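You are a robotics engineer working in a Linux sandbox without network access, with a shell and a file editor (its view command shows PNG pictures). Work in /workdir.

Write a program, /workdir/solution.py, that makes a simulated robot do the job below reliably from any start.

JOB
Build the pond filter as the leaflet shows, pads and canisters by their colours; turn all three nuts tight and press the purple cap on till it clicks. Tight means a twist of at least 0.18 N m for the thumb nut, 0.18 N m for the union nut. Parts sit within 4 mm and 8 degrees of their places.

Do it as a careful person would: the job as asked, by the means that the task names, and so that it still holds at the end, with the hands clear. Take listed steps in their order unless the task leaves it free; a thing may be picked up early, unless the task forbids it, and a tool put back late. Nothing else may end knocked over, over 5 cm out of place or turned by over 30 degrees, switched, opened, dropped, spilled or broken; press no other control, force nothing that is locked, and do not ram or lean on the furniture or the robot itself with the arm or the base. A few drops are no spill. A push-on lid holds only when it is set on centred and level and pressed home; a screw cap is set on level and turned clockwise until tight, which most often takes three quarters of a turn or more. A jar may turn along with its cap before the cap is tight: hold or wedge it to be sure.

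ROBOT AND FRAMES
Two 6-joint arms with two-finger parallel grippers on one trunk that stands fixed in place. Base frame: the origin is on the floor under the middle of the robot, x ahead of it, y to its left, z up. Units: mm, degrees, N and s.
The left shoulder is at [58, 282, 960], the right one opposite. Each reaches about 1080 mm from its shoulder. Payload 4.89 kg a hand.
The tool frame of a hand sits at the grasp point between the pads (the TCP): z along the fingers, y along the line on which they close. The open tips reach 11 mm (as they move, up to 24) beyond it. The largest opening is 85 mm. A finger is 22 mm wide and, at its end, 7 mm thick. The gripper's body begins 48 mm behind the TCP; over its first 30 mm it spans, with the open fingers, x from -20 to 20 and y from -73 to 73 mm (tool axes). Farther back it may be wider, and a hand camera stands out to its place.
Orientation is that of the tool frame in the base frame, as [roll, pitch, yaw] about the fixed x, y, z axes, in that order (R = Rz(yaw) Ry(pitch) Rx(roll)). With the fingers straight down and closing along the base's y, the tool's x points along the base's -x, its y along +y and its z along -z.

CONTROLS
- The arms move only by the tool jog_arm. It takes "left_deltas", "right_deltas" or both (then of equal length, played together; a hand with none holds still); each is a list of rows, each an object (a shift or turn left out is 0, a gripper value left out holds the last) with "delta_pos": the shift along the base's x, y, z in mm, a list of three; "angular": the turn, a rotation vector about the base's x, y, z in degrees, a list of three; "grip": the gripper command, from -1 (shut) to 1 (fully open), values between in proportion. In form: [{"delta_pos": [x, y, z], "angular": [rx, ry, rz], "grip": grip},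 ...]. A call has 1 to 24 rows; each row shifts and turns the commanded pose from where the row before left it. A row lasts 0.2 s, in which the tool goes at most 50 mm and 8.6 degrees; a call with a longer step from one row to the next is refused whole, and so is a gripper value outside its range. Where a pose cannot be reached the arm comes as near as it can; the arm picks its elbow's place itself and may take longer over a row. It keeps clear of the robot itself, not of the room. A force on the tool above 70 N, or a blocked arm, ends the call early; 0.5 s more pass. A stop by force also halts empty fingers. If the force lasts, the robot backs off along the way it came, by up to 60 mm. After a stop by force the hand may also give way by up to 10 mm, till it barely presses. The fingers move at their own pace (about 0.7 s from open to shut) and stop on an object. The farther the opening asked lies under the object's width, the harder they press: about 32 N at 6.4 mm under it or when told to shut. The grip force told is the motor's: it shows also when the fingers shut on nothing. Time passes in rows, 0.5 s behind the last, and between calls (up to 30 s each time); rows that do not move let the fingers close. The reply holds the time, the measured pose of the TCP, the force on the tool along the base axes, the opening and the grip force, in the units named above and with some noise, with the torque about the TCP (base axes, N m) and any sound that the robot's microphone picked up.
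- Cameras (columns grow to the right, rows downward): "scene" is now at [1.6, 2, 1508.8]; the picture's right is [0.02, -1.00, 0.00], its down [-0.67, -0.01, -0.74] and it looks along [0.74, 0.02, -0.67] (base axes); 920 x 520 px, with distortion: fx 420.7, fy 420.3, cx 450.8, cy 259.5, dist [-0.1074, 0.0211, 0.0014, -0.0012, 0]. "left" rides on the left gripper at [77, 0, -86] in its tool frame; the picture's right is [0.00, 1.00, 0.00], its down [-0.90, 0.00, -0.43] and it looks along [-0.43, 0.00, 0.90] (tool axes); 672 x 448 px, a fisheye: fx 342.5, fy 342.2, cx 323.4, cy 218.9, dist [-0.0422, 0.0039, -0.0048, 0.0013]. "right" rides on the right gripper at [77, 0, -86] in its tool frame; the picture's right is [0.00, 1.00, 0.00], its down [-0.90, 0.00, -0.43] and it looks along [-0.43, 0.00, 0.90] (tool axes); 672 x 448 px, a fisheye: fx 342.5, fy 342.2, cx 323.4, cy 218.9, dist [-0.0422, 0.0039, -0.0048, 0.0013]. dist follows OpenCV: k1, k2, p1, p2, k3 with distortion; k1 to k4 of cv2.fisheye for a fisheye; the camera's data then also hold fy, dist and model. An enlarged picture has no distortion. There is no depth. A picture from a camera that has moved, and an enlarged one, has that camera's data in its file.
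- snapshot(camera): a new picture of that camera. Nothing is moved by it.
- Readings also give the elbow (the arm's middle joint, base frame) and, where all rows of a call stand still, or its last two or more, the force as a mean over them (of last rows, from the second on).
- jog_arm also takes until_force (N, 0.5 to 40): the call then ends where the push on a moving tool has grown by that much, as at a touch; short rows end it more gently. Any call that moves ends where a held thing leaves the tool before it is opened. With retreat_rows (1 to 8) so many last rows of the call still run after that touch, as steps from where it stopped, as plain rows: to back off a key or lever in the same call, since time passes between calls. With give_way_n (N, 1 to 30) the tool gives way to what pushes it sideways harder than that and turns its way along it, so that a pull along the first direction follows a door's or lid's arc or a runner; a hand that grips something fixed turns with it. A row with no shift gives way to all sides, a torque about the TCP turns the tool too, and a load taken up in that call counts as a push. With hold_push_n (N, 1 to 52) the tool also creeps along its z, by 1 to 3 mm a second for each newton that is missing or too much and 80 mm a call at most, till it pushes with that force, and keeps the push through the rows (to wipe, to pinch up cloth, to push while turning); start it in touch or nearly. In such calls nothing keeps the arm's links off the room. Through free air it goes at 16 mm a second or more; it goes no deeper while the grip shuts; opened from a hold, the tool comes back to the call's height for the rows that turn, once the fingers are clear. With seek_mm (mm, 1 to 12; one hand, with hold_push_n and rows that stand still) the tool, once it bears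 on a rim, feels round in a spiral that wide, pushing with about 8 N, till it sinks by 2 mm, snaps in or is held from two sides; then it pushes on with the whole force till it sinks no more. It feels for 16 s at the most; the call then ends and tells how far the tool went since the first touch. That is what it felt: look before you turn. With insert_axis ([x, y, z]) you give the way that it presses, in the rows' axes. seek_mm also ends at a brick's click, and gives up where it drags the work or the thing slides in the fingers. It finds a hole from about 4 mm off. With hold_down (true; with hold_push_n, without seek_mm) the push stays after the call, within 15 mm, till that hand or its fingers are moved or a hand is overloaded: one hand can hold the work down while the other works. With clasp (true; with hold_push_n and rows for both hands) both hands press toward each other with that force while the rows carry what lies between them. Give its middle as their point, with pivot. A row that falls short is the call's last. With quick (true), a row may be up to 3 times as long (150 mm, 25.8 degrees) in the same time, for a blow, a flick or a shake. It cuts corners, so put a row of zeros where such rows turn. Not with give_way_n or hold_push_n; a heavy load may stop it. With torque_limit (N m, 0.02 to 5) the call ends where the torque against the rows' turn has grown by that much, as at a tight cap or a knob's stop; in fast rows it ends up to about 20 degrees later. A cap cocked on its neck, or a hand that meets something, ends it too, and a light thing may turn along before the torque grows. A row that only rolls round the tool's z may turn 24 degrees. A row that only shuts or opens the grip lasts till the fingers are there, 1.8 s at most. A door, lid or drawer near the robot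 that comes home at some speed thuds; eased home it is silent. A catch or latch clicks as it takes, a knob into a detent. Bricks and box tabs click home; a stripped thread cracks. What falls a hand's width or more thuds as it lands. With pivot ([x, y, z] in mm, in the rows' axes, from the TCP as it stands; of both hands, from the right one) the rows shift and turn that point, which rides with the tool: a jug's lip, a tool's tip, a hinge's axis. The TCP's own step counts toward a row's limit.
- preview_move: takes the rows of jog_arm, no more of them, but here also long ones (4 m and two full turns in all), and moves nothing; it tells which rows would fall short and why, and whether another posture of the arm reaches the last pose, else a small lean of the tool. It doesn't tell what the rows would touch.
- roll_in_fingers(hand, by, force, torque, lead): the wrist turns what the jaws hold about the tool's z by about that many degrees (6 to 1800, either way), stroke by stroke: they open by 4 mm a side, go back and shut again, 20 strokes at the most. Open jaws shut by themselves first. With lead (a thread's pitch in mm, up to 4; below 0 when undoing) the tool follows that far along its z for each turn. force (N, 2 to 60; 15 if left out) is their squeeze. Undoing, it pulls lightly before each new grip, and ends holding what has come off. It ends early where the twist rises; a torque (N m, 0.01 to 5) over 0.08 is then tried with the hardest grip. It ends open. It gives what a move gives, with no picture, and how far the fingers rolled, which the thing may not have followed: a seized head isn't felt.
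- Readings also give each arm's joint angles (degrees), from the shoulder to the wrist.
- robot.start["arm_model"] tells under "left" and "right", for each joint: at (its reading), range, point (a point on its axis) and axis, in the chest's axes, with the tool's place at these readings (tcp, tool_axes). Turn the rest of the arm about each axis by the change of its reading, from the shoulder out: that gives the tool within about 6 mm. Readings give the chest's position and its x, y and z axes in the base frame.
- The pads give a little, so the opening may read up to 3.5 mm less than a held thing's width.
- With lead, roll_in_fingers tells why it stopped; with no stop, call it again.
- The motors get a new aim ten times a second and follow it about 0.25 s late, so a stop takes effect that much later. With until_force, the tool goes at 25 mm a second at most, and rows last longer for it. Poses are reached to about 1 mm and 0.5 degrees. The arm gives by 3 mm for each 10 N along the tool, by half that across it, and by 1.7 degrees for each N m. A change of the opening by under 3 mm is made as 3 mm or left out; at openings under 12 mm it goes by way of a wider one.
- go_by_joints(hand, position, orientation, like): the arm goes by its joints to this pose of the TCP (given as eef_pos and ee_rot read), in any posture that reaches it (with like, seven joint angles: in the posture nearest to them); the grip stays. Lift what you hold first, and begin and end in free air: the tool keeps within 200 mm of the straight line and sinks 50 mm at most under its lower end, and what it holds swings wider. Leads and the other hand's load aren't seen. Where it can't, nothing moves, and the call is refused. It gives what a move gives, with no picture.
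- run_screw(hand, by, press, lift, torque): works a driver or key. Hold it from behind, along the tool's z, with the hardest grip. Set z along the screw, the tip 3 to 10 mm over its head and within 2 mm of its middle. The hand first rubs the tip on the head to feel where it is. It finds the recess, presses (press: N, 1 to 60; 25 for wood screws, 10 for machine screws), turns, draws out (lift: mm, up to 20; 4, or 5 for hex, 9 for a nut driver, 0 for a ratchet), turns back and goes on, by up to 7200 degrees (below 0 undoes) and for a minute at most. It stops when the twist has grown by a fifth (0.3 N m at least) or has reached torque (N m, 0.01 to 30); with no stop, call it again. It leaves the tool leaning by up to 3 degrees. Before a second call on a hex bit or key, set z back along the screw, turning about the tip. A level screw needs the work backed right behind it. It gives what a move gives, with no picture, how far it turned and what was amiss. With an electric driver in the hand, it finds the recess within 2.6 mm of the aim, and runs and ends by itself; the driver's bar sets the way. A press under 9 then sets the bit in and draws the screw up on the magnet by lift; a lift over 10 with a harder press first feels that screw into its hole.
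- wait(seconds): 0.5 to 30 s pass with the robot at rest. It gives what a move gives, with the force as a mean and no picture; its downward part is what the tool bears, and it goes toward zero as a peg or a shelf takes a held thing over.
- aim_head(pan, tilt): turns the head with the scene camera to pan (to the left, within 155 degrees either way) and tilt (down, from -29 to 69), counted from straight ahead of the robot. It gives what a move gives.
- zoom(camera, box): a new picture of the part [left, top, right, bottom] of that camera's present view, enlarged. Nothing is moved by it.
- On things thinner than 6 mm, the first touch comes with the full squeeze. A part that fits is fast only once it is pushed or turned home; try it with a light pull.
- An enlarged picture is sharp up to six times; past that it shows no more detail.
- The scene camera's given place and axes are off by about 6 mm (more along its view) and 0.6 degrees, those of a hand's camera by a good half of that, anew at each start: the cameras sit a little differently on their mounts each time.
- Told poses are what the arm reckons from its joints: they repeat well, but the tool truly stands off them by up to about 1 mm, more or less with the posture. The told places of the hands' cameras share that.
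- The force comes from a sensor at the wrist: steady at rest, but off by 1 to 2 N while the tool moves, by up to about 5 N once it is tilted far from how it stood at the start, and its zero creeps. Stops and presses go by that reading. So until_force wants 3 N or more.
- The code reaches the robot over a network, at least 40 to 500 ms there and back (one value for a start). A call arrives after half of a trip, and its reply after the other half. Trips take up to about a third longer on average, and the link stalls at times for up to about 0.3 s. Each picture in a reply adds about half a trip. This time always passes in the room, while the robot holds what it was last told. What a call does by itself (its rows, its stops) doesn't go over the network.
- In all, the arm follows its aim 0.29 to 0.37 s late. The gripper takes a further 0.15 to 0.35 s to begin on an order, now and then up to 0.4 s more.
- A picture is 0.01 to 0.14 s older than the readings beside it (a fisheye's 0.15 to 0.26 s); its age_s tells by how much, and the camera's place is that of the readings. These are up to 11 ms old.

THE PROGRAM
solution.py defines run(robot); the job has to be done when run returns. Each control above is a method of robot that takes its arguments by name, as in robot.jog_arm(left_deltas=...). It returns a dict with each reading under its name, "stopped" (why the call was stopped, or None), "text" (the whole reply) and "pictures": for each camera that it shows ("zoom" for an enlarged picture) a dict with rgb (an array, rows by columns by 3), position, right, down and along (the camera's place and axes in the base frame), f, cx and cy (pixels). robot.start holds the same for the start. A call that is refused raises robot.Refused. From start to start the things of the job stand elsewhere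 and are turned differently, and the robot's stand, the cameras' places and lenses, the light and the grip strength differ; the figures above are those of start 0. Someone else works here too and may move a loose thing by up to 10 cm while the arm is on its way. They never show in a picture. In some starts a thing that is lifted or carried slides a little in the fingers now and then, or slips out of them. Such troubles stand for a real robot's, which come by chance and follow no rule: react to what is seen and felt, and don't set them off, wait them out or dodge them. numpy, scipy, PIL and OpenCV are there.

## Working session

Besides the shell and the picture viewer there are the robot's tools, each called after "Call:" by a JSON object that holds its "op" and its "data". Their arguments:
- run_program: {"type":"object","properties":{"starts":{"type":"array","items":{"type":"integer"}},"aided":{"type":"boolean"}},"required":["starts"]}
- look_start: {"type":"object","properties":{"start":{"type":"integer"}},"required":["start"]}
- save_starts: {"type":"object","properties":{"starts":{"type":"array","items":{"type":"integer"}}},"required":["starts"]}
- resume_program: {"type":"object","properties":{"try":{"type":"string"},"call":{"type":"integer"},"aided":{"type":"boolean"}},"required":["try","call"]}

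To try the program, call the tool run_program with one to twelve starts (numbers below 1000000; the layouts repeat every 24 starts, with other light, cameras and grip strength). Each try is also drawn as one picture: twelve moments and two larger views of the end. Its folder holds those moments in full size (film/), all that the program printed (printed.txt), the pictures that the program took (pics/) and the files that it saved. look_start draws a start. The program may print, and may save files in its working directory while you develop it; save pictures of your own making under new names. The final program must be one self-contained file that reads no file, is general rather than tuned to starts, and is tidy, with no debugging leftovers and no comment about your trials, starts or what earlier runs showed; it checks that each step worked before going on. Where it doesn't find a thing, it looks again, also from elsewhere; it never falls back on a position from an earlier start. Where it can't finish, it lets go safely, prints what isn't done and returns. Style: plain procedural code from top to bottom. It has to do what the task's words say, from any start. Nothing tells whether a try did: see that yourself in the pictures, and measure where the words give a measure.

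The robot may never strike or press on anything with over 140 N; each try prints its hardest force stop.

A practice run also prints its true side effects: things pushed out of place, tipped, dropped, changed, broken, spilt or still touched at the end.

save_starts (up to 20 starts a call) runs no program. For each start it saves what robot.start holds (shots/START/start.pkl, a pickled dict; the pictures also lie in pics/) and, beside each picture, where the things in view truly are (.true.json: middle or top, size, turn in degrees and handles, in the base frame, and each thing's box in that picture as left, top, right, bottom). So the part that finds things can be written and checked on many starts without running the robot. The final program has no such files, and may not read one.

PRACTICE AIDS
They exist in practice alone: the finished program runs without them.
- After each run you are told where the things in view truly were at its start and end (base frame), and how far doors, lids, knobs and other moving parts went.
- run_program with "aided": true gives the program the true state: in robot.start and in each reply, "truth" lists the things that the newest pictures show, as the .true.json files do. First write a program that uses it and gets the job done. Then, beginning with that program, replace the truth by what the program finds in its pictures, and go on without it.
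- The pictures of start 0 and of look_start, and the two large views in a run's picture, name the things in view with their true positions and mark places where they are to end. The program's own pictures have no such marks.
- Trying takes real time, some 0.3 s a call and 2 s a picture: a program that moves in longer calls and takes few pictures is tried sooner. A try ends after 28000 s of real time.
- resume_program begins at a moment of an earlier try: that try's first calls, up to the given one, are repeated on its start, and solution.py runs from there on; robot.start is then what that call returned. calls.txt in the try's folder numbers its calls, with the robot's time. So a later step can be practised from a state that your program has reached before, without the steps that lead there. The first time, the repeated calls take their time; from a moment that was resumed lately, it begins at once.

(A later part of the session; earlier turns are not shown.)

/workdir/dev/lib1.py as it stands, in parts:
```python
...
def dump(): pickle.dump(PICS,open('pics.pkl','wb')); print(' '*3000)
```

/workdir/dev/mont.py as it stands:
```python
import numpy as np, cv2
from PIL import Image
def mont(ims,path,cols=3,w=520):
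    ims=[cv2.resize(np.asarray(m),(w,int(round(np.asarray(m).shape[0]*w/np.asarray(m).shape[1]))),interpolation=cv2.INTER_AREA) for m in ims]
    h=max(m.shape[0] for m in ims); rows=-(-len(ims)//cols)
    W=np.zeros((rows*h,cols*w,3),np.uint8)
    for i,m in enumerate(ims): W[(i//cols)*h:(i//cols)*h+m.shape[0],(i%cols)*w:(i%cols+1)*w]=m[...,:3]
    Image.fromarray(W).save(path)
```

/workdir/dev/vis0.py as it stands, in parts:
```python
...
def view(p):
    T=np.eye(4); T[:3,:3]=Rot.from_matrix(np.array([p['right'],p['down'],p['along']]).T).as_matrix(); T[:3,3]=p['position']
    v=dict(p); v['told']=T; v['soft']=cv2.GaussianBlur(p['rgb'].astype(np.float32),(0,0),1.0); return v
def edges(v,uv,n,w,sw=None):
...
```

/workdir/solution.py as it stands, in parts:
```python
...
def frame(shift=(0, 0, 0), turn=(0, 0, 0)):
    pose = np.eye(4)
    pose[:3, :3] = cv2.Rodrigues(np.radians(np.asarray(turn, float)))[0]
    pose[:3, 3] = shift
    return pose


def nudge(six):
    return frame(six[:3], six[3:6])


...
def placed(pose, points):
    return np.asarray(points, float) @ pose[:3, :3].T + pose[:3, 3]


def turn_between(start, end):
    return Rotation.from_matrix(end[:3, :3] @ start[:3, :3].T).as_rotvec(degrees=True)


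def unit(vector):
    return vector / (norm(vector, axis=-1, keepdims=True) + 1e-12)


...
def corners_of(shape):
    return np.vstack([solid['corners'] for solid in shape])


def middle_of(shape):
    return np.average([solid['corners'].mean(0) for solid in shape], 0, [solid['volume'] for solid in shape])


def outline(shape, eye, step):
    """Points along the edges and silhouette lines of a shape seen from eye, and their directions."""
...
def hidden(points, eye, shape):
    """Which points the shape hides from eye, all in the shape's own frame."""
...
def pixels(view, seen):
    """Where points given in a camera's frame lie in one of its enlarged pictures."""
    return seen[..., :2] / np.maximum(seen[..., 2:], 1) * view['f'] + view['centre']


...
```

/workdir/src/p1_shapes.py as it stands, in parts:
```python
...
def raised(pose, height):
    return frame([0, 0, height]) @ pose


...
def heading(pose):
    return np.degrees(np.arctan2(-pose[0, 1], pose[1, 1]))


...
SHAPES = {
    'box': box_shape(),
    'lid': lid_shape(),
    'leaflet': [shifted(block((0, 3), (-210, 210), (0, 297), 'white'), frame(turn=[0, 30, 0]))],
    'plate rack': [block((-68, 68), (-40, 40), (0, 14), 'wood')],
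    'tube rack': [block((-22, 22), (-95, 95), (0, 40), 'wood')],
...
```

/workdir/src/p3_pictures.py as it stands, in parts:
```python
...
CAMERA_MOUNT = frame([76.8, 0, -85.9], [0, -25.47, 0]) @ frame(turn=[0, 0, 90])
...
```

View /workdir/pics/a.png

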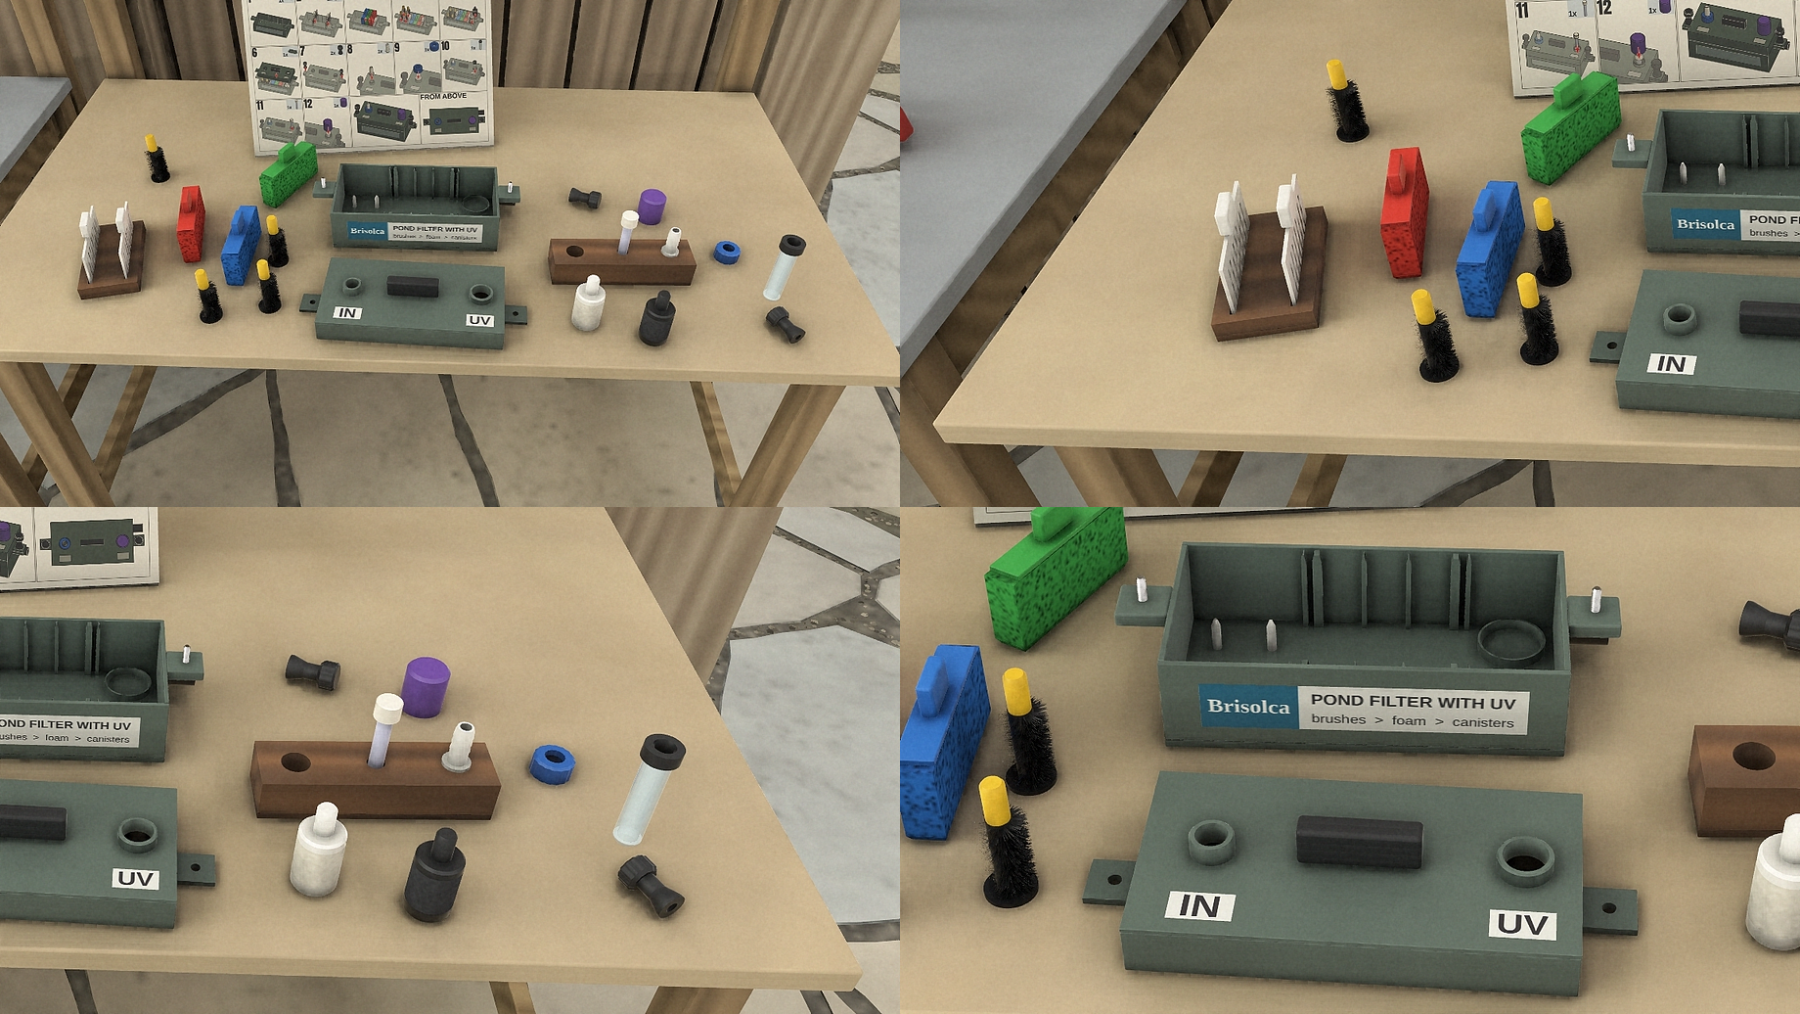

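View /workdir/pics/b.png

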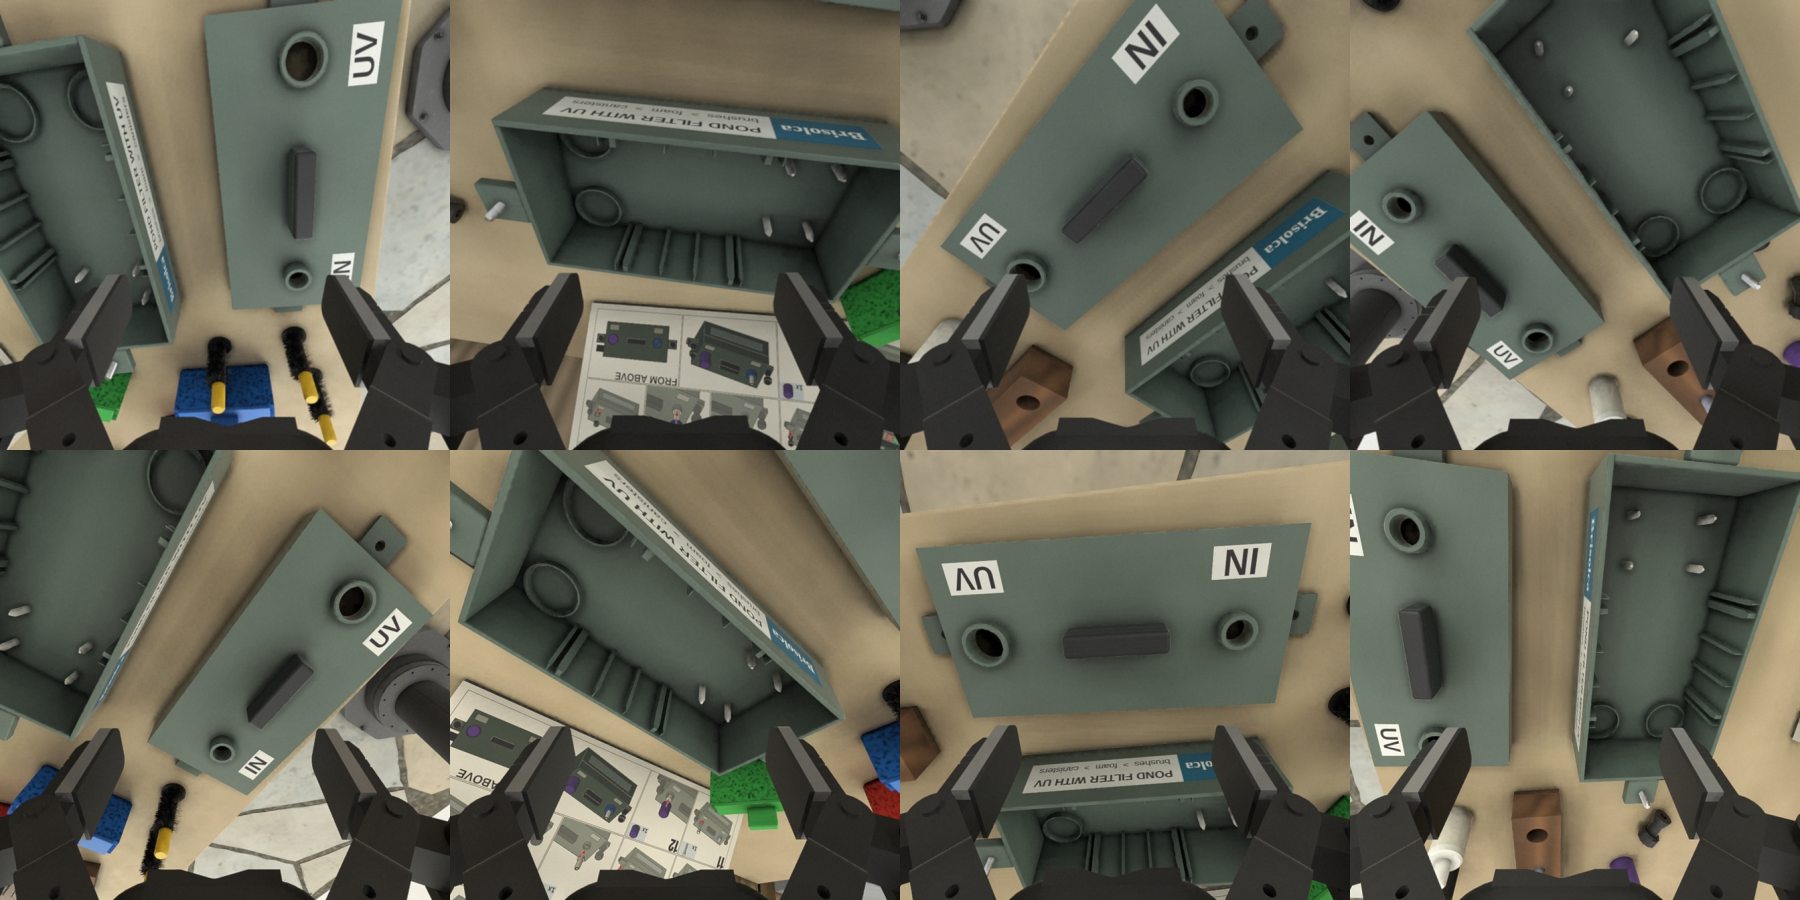

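```bash
cd /workdir && export OPENBLAS_NUM_THREADS=1 && cat > src/p4_edges.py <<'E'


# ---------------------------------------------------------------- measuring by edges

SAMPLES = np.arange(-16, 17)


def in_sight(view, seen):
    """Which points, given in the camera's frame, are in the picture and not covered by a blind."""
    spots = pixels(view, seen)
    clear = (seen[:, 2] > 20) & (spots > 5).all(1) & (spots < np.array(view['rgb'].shape[1::-1]) - 6).all(1)
    for shape, pose in view['blinds']:
        local = inv(pose) @ view['pose']
        clear[clear] = ~hidden(placed(local, seen[clear]), local[:3, 3], shape)
    return clear


def probe(view, shape, seen, guess, reach):
    """Scans the picture across the visible outline of a shape, up to reach on either side.

    For each outline point it gives the place and clarity of the edges met, how the point moves
    with the guess, and the noise to be expected, all counted in steps of the scan.
    """
    pose = seen(guess)
    eye = inv(pose)[:3, 3]
    points, directions = outline(shape, eye, 1 + np.ptp(corners_of(shape)) / 80)
    keep = in_sight(view, placed(pose, points)) & ~hidden(points, eye, shape)
    if keep.sum() < 8:
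        return None
    points, spots = points[keep], pixels(view, placed(pose, points[keep]))
    along = unit(pixels(view, placed(pose, points + .1 * directions[keep])) - spots)
    across = along[:, ::-1] * [1, -1]
    scale = view['f'] / np.median(placed(pose, points)[:, 2])
    stride = max(.5, reach * scale / 16)
    soft = cv2.GaussianBlur(view['rgb'].astype(np.float32), (0, 0), max(1, .8 * stride))
    scan = spots[:, None] + stride * np.arange(-18, 19)[:, None] * across[:, None]
    colours = np.mean([cv2.remap(soft, (scan + shift * along[:, None]).astype(np.float32), None, cv2.INTER_CUBIC,
                                 borderMode=cv2.BORDER_REPLICATE) for shift in (-2, 0, 2)], 0)
    change = norm(colours[:, 2:] - colours[:, :-2], axis=2) / (colours[:, 1:-1].mean(2) + 40) / min(2 * stride, 2.5)
    before, clarity, after = change[:, :-2], change[:, 1:-1], change[:, 2:]
    places = SAMPLES + np.clip(.5 * (before - after) / np.minimum(before - 2 * clarity + after, -1e-9), -1, 1)
    clarity = clarity * ((clarity >= before) & (clarity > after) & (clarity > .02))
    slopes = np.stack([((pixels(view, placed(seen(guess + step), points)) - spots) * across).sum(1)
                       for step in .001 * np.eye(len(guess))], 1) / .001 / stride
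    return places, clarity, slopes, np.full(len(points), np.hypot(.8, .3 * scale) / stride)


def fit(sightings, spread, reach):
    """Finds the corrections, expected within spread, that lay outlines onto the edges in pictures.

    A sighting is a view, a shape, and a function from the corrections to the shape's pose in the
    camera's frame. It also gives the share of the outlines that lies on edges in the end.
    """
    spread = np.asarray(spread, float)
    guess, share = np.zeros(len(spread)), 0
    for stage, width in enumerate((reach, reach / 2, reach / 4, 1.5)):
        scans = [scan for scan in (probe(*sighting, guess, max(width, 1.5)) for sighting in sightings) if scan]
        if not scans:
            return guess, 0
        places, clarity, slopes, noise = (np.concatenate(column) for column in zip(*scans))
        rows, step = np.arange(len(noise)), np.zeros(len(spread))
        if stage == 0 and len(spread) <= 6:
            step = boldest_step(clarity, slopes, spread)
        for window in (6, 5, 4, 3, 2.5, 2):
            window = np.maximum(window, 1.5 * noise)
            misses = places - (slopes @ step)[:, None]
            chosen = (np.sqrt(clarity) * np.exp(-.5 * (misses / window[:, None]) ** 2)).argmax(1)
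            miss, trust = misses[rows, chosen], np.minimum(clarity[rows, chosen] / .08, 1)
            weighted = slopes.T * (.3 * trust / (1 + (2 * miss / window) ** 2) ** 2 / noise ** 2)
            step += np.linalg.solve(weighted @ slopes + np.diag(spread ** -2),
                                    weighted @ miss - (guess + step) / spread ** 2)
        guess, share = guess + step, np.mean(trust * (abs(miss) < 1.5 * noise))
    return guess, share


def boldest_step(clarity, slopes, spread):
    """Of many corrections drawn from spread, the one that brings the most outline near to edges."""
    draws = np.random.default_rng(0).normal(size=(1500, len(spread))) * spread
    draws[0] = 0
    best = np.zeros((1, len(spread)))
    for size, blur in ((1, 1.5), (.3, 1), (.1, .8)):
        merit = cv2.GaussianBlur(np.sqrt(np.minimum(clarity, .3)), (9, 1), blur)
        merit[:, [0, -1]] = merit.mean()
        steps = np.resize(best, draws.shape) + size * draws
        columns = np.clip(steps @ slopes.T + 16.5, 0, 32).astype(int)
        worth = merit[np.arange(len(merit)), columns].mean(1) * np.exp(-.01 * ((steps / spread) ** 2).sum(1))
        best = steps[np.argsort(-worth)[:10]]
    return best[0]


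def measure(views, shape, pose, spread, axes=None, reach=8):
    """Refines a shape's pose, which may be off by spread along and about the axes of a frame."""
    if axes is None:
        axes = frame(placed(pose, middle_of(shape)))
    local = inv(axes) @ pose
    sightings = [(view, shape, lambda six, base=inv(view['pose']) @ axes: base @ nudge(six) @ local) for view in views]
    six, share = fit(sightings, spread, reach)
    return axes @ nudge(six) @ local, share
E
cat > build.sh <<'E'
#!/bin/sh
cd /workdir && cat src/p*.py $@ > solution.py && cat src/p*.py > dev/S.py
E
chmod +x build.sh; cat src/p*.py > dev/S.py
cat > dev/dv.py <<'E'
import sys,pickle,time
sys.path.insert(0,'/workdir/dev')
from S import *
from mont import mont
np.set_printoptions(precision=2,suppress=True,linewidth=200)
STARTS=[0,1,2,3,4,5,6,7,9,10,15,16]
def draw(v,things,k=1,im=None,col=(0,255,0),step=2):
    if im is None: im=cv2.resize(v['rgb'],None,fx=k,fy=k,interpolation=cv2.INTER_CUBIC)
    for shape,pose in things:
        T=inv(v['pose'])@pose; eye=inv(T)[:3,3]; P,_=outline(shape,eye,step); Q=placed(T,P)
        ok=in_sight(v,Q)&~hidden(P,eye,shape)
        for x,y in pixels(v,Q[ok]): cv2.circle(im,(int(((x+.5)*k-.5)*16),int(((y+.5)*k-.5)*16)),12,col,-1,cv2.LINE_AA,4)
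    return im
def six(T): return np.r_[T[:3,3],turn_between(np.eye(4),T)]
E
cat > t1.py <<'E'
from dev.dv import *
d=pickle.load(open('runs/007_start3/pics.pkl','rb'))
for t in d['truth']: print(t)
E
python t1.py | cut -c1-330 | sed -n '1p;5p;7p;12,16p'
```

```text
{'name': 'filter brush', 'centre': [750.0, 246.0, 781.0], 'size': [33.0, 31.0, 82.0], 'yaw': 85.0, 'tilt': 0, 'foot_top_z': [740.0, 822.0]}
{'name': 'slotted plate', 'centre': [823.0, 511.0, 787.0], 'size': [10.0, 118.0, 82.0], 'yaw': -76.0, 'tilt': 3, 'foot_top_z': [746.0, 828.0]}
{'name': 'coarse foam pad', 'centre': [844.0, 301.0, 781.0], 'size': [24.0, 117.0, 82.0], 'yaw': -91.0, 'tilt': 0, 'foot_top_z': [740.0, 822.0]}
{'name': 'filter lid', 'centre': [749.0, 46.0, 769.0], 'size': [314.0, 128.0, 58.0], 'yaw': -92.0, 'tilt': 0, 'foot_top_z': [740.0, 798.0]}
{'name': 'quartz sleeve', 'centre': [793.0, -459.0, 792.0], 'size': [31.0, 31.0, 104.0], 'yaw': -118.0, 'tilt': 0, 'foot_top_z': [740.0, 844.0]}
{'name': 'ultraviolet lamp', 'centre': [838.0, -250.0, 796.0], 'size': [22.0, 22.0, 101.0], 'yaw': -88.0, 'tilt': 0, 'foot_top_z': [746.0, 847.0]}
{'name': 'hose tail', 'centre': [840.0, -318.0, 794.0], 'size': [24.0, 24.0, 51.0], 'yaw': -88.0, 'tilt': 0, 'foot_top_z': [769.0, 820.0]}
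{'name': 'thumb nut', 'centre': [998.0, -220.0, 753.0], 'size': [28.0, 28.0, 47.0], 'yaw': 66.0, 'tilt': 87, 'foot_top_z': [738.0, 769.0]}
```

```bash
cd /workdir && export OPENBLAS_NUM_THREADS=1 && cat > dev/g1.py <<'E'
from dv import *
out={}
for s in STARTS:
    d=pickle.load(open(f'runs/007_start{s}/pics.pkl','rb')); V=d['V']; t0=time.time()
    t=[t for t in d['truth'] if t['name']=='filter lid'][0]
    lid=frame([*t['centre'][:2],740],[0,0,t['yaw']+90])
    v=V[3]
    L,sl=max((measure([v],SHAPES['lid'],frame([dx,dy,0])@lid,[10,10,.1,.1,.1,1],reach=20) for dx in(-25,0,25) for dy in(-12,12)),key=lambda r:r[1])
    fix=lid@inv(L)
    B,sb=max((measure([v],SHAPES['box'],frame(L[:3,3]+[175,dy,0],[0,0,a]),[10,10,.1,.1,.1,3],reach=20) for a in(-4,4) for dy in(-20,0,20)),key=lambda r:r[1])
    box=fix@B; cam=fix@v['pose']
    # x: left6 right6 scene6 box6 lid6 armL6 armR6
    def camera(v,x):
        if v['camera']=='scene': return cam@nudge(x[12:18])
        k=0 if v['camera']=='left' else 6
        return box@nudge(x[30+k:36+k])@inv(box)@v['told']@CAMERA_MOUNT@nudge(x[k:k+6])
    for arm in (1e-3,1):
        S_=[]
        for v in V[3:]:
            S_+=[(v,SHAPES['box'],lambda x,v=v:inv(camera(v,x))@box@nudge(x[18:24])),(v,SHAPES['lid'],lambda x,v=v:inv(camera(v,x))@raised(lid,x[20])@nudge(x[24:30]))]
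        sp=[3,3,4,.4,.4,.4]*2+[30,30,30,2,2,2]+[5,5,2,.05,.05,2]+[5,5,.1,.05,.05,2]+list(arm*np.array([.5,.5,.5,.05,.05,.05]))*2
        x,sh=fit(S_,sp,12)
        Bx=box@nudge(x[18:24]); Lx=raised(lid,x[20])@nudge(x[24:30])
        print(s,'%.2f %.2f %.3f'%(sl,sb,sh),'box',Bx[:3,3],'%.2f'%heading(Bx),'lid err',(Lx-lid)[:3,3],'L',x[:6],'R',x[6:12],x[30:33],x[36:39])
    print('    lid in box',six(inv(Bx)@Lx),'scene',six(inv(V[0]['pose'])@camera(V[0],x)),'%.1fs'%(time.time()-t0))
    out[s]=dict(box=Bx,lid=Lx,cams=[camera(v,x) for v in V],x=x)
pickle.dump(out,open('dev/cal7.pkl','wb'))
E
python dev/g1.py
```

```text
0 0.62 0.73 0.682 box [890.    -0.67 733.25] -0.14 lid err [ 0.33 -0.39 -6.86] L [ 1.42 -4.18  4.43 -0.03 -0.09  0.06] R [ 0.45 -2.59  6.56 -0.78 -0.15  0.26] [-0. -0.  0.] [ 0.  0. -0.]
0 0.62 0.73 0.666 box [889.67  -0.89 732.98] -0.22 lid err [-0.18 -0.21 -7.19] L [ 1.81 -4.95  4.6  -0.12 -0.17  0.14] R [ 0.14 -3.96  6.03 -0.85 -0.04  0.4 ] [-0.58 -0.26  0.37] [0.56 0.25 0.08]
    lid in box [-174.85    0.     -0.13    0.02    0.01    0.03] scene [-4.78  0.69 13.61  0.68 -0.31  0.14] 2.7s
1 0.65 0.67 0.747 box [890.13  99.55 739.37] -0.07 lid err [ 0.22  0.23 -0.55] L [ 0.3  -0.71 -5.47 -0.04  0.    0.21] R [-1.48 -2.03 -1.09  0.01  0.13 -0.13] [ 0.  0. -0.] [-0. -0.  0.]
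1 0.65 0.67 0.612 box [892.69  99.54 734.02] -0.45 lid err [ 0.21  1.16 -5.79] L [ 0.28 -2.76  0.86 -0.08 -0.06  0.51] R [ 0.46 -3.29  3.49  0.11 -0.18  0.33] [-0.58  0.56  0.31] [ 0.58 -0.56  0.06]
    lid in box [-177.19  -36.78    0.16   -0.02   -0.03   -2.31] scene [-10.58  12.76   7.61   0.11   0.78   0.98] 2.7s
2 0.75 0.62 0.877 box [890.06  49.39 738.38] -0.04 lid err [-0.17  0.24 -1.73] L [-2.51 -1.08  6.16 -0.15  0.05  0.  ] R [-3.6   2.22  2.53  0.56 -0.03 -0.31] [-0. -0. -0.] [0. 0. 0.]
2 0.75 0.62 0.819 box [889.55  49.89 737.66] -0.22 lid err [-0.44  1.1  -2.46] L [-2.12 -0.37  6.02 -0.02 -0.03  0.11] R [-2.23  0.76  4.06  0.58 -0.04 -0.11] [-0.62  0.21 -0.89] [ 0.62 -0.22  1.04]
    lid in box [-178.12   33.53   -0.03   -0.01    0.03    1.98] scene [-1.93 -1.45 -5.03  0.06  0.44  0.37] 2.7s
3 0.96 0.86 0.850 box [939.99  50.31 739.56] 0.08 lid err [-0.51  0.42 -0.65] L [-0.66  0.04 -0.85 -0.31 -0.19  0.08] R [ 1.05  0.81 -2.38 -0.06  0.52 -0.19] [-0.  0. -0.] [ 0. -0.  0.]
3 0.96 0.86 0.858 box [939.97  50.35 739.79] 0.08 lid err [-0.44  0.37 -0.43] L [-0.58  1.3  -1.64 -0.15 -0.21  0.04] R [ 1.39  0.35 -1.97 -0.1   0.46 -0.21] [-0.16  0.07 -0.64] [ 0.16 -0.06  0.67]
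    lid in box [-191.41   -3.72   -0.34   -0.02   -0.03   -2.44] scene [-2.1   1.25  6.53  0.44 -0.02 -0.65] 2.6s
4 0.73 0.69 0.852 box [939.9  100.45 740.12] 0.05 lid err [0.03 0.66 0.02] L [ 2.43  1.2  -4.88  0.08 -0.18  0.16] R [ 0.15  0.94 -0.05 -0.09  0.12 -0.04] [ 0. -0.  0.] [-0.  0. -0.]
4 0.73 0.69 0.859 box [939.97 100.33 740.01] -0.01 lid err [ 0.13  0.69 -0.14] L [ 2.65  1.02 -4.91  0.05 -0.23  0.23] R [-0.    1.26 -0.02 -0.01  0.12  0.04] [ 0.23 -0.13 -0.22] [-0.24  0.13  0.23]
    lid in box [-179.84    1.33   -0.07   -0.02    0.01    2.66] scene [ 2.86 -3.81  2.33  0.34  0.44 -0.58] 2.6s
5 0.83 0.82 0.782 box [889.85  -0.09 747.79] -0.11 lid err [0.02 0.46 7.82] L [ 0.04  1.   -2.   -0.13 -0.12  0.34] R [ 1.47  4.17 -4.5  -0.13 -0.23  0.01] [-0. -0. -0.] [ 0.  0. -0.]
5 0.83 0.82 0.783 box [890.02   0.18 746.55] -0.07 lid err [0.09 0.59 6.65] L [ 0.03  1.27 -1.4   0.08 -0.13  0.3 ] R [ 1.18  3.86 -3.6  -0.11 -0.19 -0.02] [-0.13 -0.38 -0.11] [ 0.14  0.35 -0.31]
    lid in box [-175.94    6.2     0.24    0.02    0.04   -0.73] scene [ 3.19 -5.9  -1.59 -0.25 -0.7   0.12] 2.7s
6 0.95 0.40 0.423 box [874.99  48.65 740.19] 0.20 lid err [-0.66 -0.86 -0.08] L [ 0.03  0.7   1.81  0.26  0.06 -0.34] R [ 1.9  -0.3   1.65 -0.33 -0.45  0.13] [ 0. -0.  0.] [-0.  0. -0.]
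6 0.95 0.40 0.425 box [875.06  48.77 739.62] 0.30 lid err [-0.41 -0.89 -0.66] L [ 0.17  0.42  2.22  0.25  0.03 -0.39] R [ 1.96  0.02  2.72 -0.28 -0.4   0.05] [ 0.3  -0.03  0.01] [-0.3   0.06  0.03]
    lid in box [-196.37   19.37    0.1     0.02    0.08   -4.75] scene [-0.    8.74  3.62  0.61  0.19  0.08] 2.7s
7 0.93 0.90 0.883 box [890.19  -0.23 739.3 ] 0.07 lid err [ 0.71  0.06 -0.8 ] L [ 1.95 -1.06 -2.11  0.03  0.03 -0.12] R [-0.3   0.32 -1.11  0.19  0.39  0.03] [-0. -0. -0.] [0. 0. 0.]
7 0.93 0.90 0.887 box [890.16  -0.23 739.56] 0.05 lid err [ 0.7   0.16 -0.51] L [ 2.01 -0.92 -2.32  0.02  0.02 -0.08] R [-0.42  0.34 -1.27  0.18  0.4   0.02] [-0.03 -0.13 -0.04] [0.02 0.12 0.06]
    lid in box [-162.45    1.53   -0.31    0.03   -0.12    3.93] scene [-2.37  5.63 -3.03  0.08 -0.65  0.16] 2.6s
9 0.50 0.55 0.440 box [884.64  96.66 739.01] 0.64 lid err [ 0.24 -0.03 -1.01] L [-1.18  0.19  0.97  0.27  0.37  0.42] R [ 1.   -0.05  1.22  0.04 -0.19  0.1 ] [-0. -0.  0.] [0. 0. 0.]
9 0.50 0.55 0.442 box [884.63  96.66 739.18] 0.61 lid err [ 0.02 -0.23 -0.86] L [-2.11  0.46  0.64  0.38  0.54  0.5 ] R [ 1.28  0.03  1.18  0.06 -0.25  0.09] [0.22 0.16 0.06] [-0.23 -0.16 -0.02]
    lid in box [-188.73  -10.89    0.12    0.06   -0.05  179.21] scene [ -0.86 -21.02   0.58  -0.32   0.36  -0.21] 2.6s
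10 0.69 0.75 0.682 box [893.55 149.76 740.03] -0.09 lid err [-0.71 -0.49  0.14] L [-0.32  0.84  1.58  0.03 -0.07 -0.12] R [ 0.4   1.14 -0.76  0.04 -0.11  0.1 ] [0. 0. 0.] [-0. -0. -0.]
10 0.69 0.75 0.688 box [893.67 149.77 739.71] 0.04 lid err [-0.66 -0.53 -0.18] L [-0.57  0.43  2.03 -0.01 -0.01 -0.22] R [ 0.14  0.94 -0.53 -0.02 -0.02  0.02] [0.07 0.25 0.26] [-0.06 -0.23 -0.24]
    lid in box [-193.32    2.82   -0.26    0.01   -0.14    0.67] scene [-8.08 17.15  9.72  0.85  0.48 -0.26] 2.8s
15 0.94 0.58 0.583 box [890.25  23.01 738.87] -0.08 lid err [ 0.34 -0.36 -1.27] L [ 0.1  -2.33 -2.84 -0.4   0.14  0.2 ] R [-0.28 -0.13 -2.11 -0.08 -0.27  0.28] [ 0. -0. -0.] [-0.  0.  0.]
15 0.94 0.58 0.586 box [890.16  22.98 739.11] -0.06 lid err [ 0.23 -0.31 -1.04] L [ 0.48 -1.72 -2.33 -0.37  0.05  0.24] R [-0.33 -0.2  -2.05 -0.09 -0.26  0.29] [ 0.12 -0.06 -0.23] [-0.12  0.06  0.29]
    lid in box [-193.96   27.49   -0.09    0.02    0.      1.42] scene [ 3.27  1.38 -6.34 -0.15 -0.01  0.23] 2.6s
16 0.64 0.71 0.550 box [893.05 103.34 741.45] 0.30 lid err [-0.21  0.47  1.56] L [ 1.36  0.34 -1.59 -0.06 -0.37 -0.2 ] R [ 1.79  0.39 -0.74 -0.15  0.24 -0.3 ] [ 0. -0.  0.] [-0.  0. -0.]
16 0.64 0.71 0.578 box [892.77 102.73 742.44] 0.11 lid err [-0.78  0.17  2.58] L [ 0.17  0.81 -2.59 -0.02 -0.22 -0.1 ] R [ 1.69  1.26 -1.3  -0.05  0.22 -0.06] [ 0.39 -0.47 -0.44] [-0.36  0.48  0.28]
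    lid in box [-170.56   -9.22    0.07   -0.     -0.03   -4.03] scene [ 2.91 14.38 -5.07  0.29  0.18  0.09] 2.8s
```

```bash
cd /workdir && export OPENBLAS_NUM_THREADS=1 && python - <<'E'
import re
s=open('src/p4_edges.py').read()
s=s.replace("""    for stage, width in enumerate((reach, reach / 2, reach / 4, 1.5)):
        scans = [scan for scan in (probe(*sighting, guess, max(width, 1.5)) for sighting in sightings) if scan]""",
"""    for stage, width in enumerate(np.geomspace(reach, 2, 5)):
        scans = [scan for scan in (probe(*sighting, guess, width) for sighting in sightings) if scan]""")
s=s.replace("""            step = boldest_step(clarity, slopes, spread)
""","""            step = boldest_step(clarity, slopes, spread)
        independent = min(.3, 20 * 3 ** stage / len(noise))
""")
s=s.replace("weighted = slopes.T * (.3 * trust / (1 + (2 * miss / window) ** 2) ** 2 / noise ** 2)","weighted = slopes.T * (independent * trust / (1 + (miss / window) ** 2) ** 2 / (window / 1.5) ** 2)")
open('src/p4_edges.py','w').write(s)
s=open('dev/g1.py').read()
s=s.replace("for a in(-4,4) for dy in(-20,0,20))","for a in(0,) for dx in(165,180,195) for dy in(-30,-10,10,30))").replace("[175,dy,0]","[dx,dy,0]").replace("[10,10,.1,.1,.1,3],reach=20","[6,6,.1,.1,.1,1],reach=14").replace("for dx in(-25,0,25) for dy in(-12,12)","for dx in(-30,-15,0,15,30) for dy in(-15,0,15)").replace("[10,10,.1,.1,.1,1],reach=20","[6,6,.1,.1,.1,1],reach=14")
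s=s.replace("for arm in (1e-3,1)","for arm in (1e-3,)").replace(",x[30:33],x[36:39])",")").replace("print('    lid in","0 and print('    lid in")
open('dev/g1.py','w').write(s)
E
cat src/p*.py > dev/S.py; python dev/g1.py
```

```text
0 0.66 0.73 0.866 box [890.29  -0.09 739.3 ] 0.00 lid err [ 0.05 -0.37 -1.04] L [ 1.52 -3.22 -1.91 -0.26 -0.05 -0.07] R [-0.01  2.37  3.14 -0.45 -0.12  0.08]
1 0.66 0.71 0.782 box [890.08  99.74 739.52] -0.18 lid err [ 0.12  0.46 -0.25] L [ 0.52 -0.73 -5.61 -0.04 -0.05  0.23] R [-1.84 -2.84 -1.76 -0.12  0.1  -0.02]
2 0.77 0.79 0.886 box [889.94  49.44 738.88] -0.03 lid err [-0.1   0.18 -1.36] L [-2.51 -0.66  5.84 -0.1   0.06 -0.02] R [-3.65  2.42  2.3   0.56 -0.02 -0.32]
3 0.96 0.91 0.852 box [939.91  50.29 739.76] 0.09 lid err [-0.52  0.39 -0.59] L [-0.76  0.27 -0.96 -0.28 -0.17  0.06] R [ 0.95  0.83 -2.46 -0.06  0.54 -0.19]
4 0.80 0.71 0.853 box [939.99 100.44 740.14] 0.04 lid err [ 0.07  0.63 -0.22] L [ 2.46  1.17 -4.79  0.09 -0.18  0.18] R [ 0.06  0.82 -0.08 -0.12  0.14 -0.03]
5 0.84 0.85 0.892 box [890.11  -0.06 739.62] 0.01 lid err [ 0.31  0.08 -0.28] L [-0.31 -1.48  5.59 -0.   -0.07  0.28] R [ 0.59  1.55  3.08  0.03 -0.14 -0.1 ]
6 0.96 0.95 0.800 box [889.05  48.66 741.46] -0.10 lid err [-0.89 -0.93  1.21] L [ 0.22  1.46  0.44  0.29  0.04 -0.42] R [ 2.64  0.08  3.06 -0.29 -0.25  0.01]
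7 0.93 0.90 0.882 box [890.18  -0.21 739.41] 0.05 lid err [ 0.7   0.12 -0.71] L [ 1.93 -1.07 -2.17  0.01  0.03 -0.11] R [-0.2   0.44 -1.15  0.21  0.36  0.03]
9 0.50 0.54 0.547 box [886.82  97.39 738.5 ] 0.07 lid err [ 0.2  -0.29 -1.49] L [-0.91 -2.5   2.18 -0.3   0.44  0.02] R [ 0.74  0.17  1.39  0.13 -0.12 -0.02]
10 0.72 0.75 0.675 box [893.49 149.76 740.04] -0.05 lid err [-0.67 -0.49  0.4 ] L [-0.3   1.03  1.48  0.06 -0.07 -0.15] R [ 0.34  1.36 -0.81  0.07 -0.1   0.09]
15 0.95 0.58 0.597 box [890.26  21.73 738.93] -0.07 lid err [ 0.38 -0.37 -1.24] L [ 1.85 -1.21 -2.61 -0.23 -0.23  0.15] R [-0.27 -0.17 -2.09 -0.09 -0.28  0.3 ]
16 0.66 0.71 0.641 box [891.71 101.74 743.63] 0.10 lid err [0.74 1.29 4.12] L [ 0.04  0.32 -4.03 -0.15 -0.52 -0.1 ] R [ 3.93  3.23 -2.15  0.4  -0.03 -0.19]
```

```bash
cd /workdir && export OPENBLAS_NUM_THREADS=1 && python - <<'E'
s=open('dev/g1.py').read()
s=s.replace("    # x: left6","""    box,sb=max((measure(V[4:],SHAPES['box'],frame([x,y,740]),[2,2,.1,.1,.1,.3],reach=8) for x in(890,940) for y in(0,50,100,150) if abs(y-lid[1,3])<45 and abs(x-lid[0,3]-180)<30),key=lambda r:r[1])
    both=SHAPES['box']
    c=[]
    for dz in(-15,0,15):
        c0=cam@frame([0,0,dz]); A=frame((box[:3,3]+lid[:3,3])/2)
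        y,q=fit([(v,SHAPES[k],lambda x,P=P:inv(c0)@A@nudge(x)@inv(A)@P) for k,P in(('box',box),('lid',lid))],[6,6,6,.7,.7,.7],14)
        c.append((q,inv(A@nudge(y)@inv(A))@c0))
    sl,cam=max(c,key=lambda r:r[0])
    # x: left6""").replace("[30,30,30,2,2,2]","[10,10,10,1,1,1]")
open('dev/g1.py','w').write(s)
E
python dev/g1.py; cat > t1.py <<'E'
from dev.dv import *
mont([pickle.load(open(f'runs/007_start{s}/pics.pkl','rb'))['V'][0]['rgb'] for s in STARTS],'pics/a.png',3,640)
E
python t1.py
```

```text
0 0.94 0.43 0.866 box [890.31  -0.15 739.33] 0.02 lid err [ 0.07 -0.31 -0.68] L [ 1.7  -3.14 -2.01 -0.26 -0.1  -0.03] R [-0.12  2.55  3.03 -0.43 -0.11  0.14]
1 0.82 0.44 0.785 box [889.74  99.81 740.09] -0.14 lid err [0.11 0.34 0.06] L [ 0.25 -0.37 -5.96 -0.01  0.01  0.2 ] R [-2.13 -2.78 -2.12 -0.16  0.17 -0.08]
2 0.79 0.45 0.886 box [889.92  49.44 738.93] -0.02 lid err [-0.1   0.19 -1.28] L [-2.53 -0.6   5.8  -0.1   0.07 -0.02] R [-3.69  2.47  2.24  0.56 -0.01 -0.32]
3 0.90 0.46 0.853 box [940.08  50.29 739.5 ] 0.09 lid err [-0.52  0.4  -0.6 ] L [-0.71  0.11 -0.83 -0.3  -0.18  0.07] R [ 1.03  0.8  -2.33 -0.05  0.52 -0.18]
4 0.89 0.56 0.853 box [939.81 100.41 740.35] 0.01 lid err [0.1  0.68 0.55] L [ 2.47  1.61 -5.08  0.14 -0.19  0.16] R [ 0.15  1.46 -0.38 -0.02  0.12 -0.02]
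5 0.94 0.45 0.892 box [890.15  -0.04 739.56] 0.01 lid err [ 0.3   0.06 -0.48] L [-0.33 -1.57  5.66 -0.01 -0.07  0.28] R [ 0.59  1.47  3.16  0.03 -0.14 -0.11]Traceback (most recent call last):
  File "/workdir/dev/g1.py", line 12, in <module>
    box,sb=max((measure(V[4:],SHAPES['box'],frame([x,y,740]),[2,2,.1,.1,.1,.3],reach=8) for x in(890,940) for y in(0,50,100,150) if abs(y-lid[1,3])<45 and abs(x-lid[0,3]-180)<30),key=lambda r:r[1])
           ~~~^^^^^^^^^^^^^^^^^^^^^^^^^^^^^^^^^^^^^^^^^^^^^^^^^^^^^^^^^^^^^^^^^^^^^^^^^^^^^^^^^^^^^^^^^^^^^^^^^^^^^^^^^^^^^^^^^^^^^^^^^^^^^^^^^^^^^^^^^^^^^^^^^^^^^^^^^^^^^^^^^^^^^^^^^^^^^^^^^^^^^^^
ValueError: max() iterable argument is empty
```

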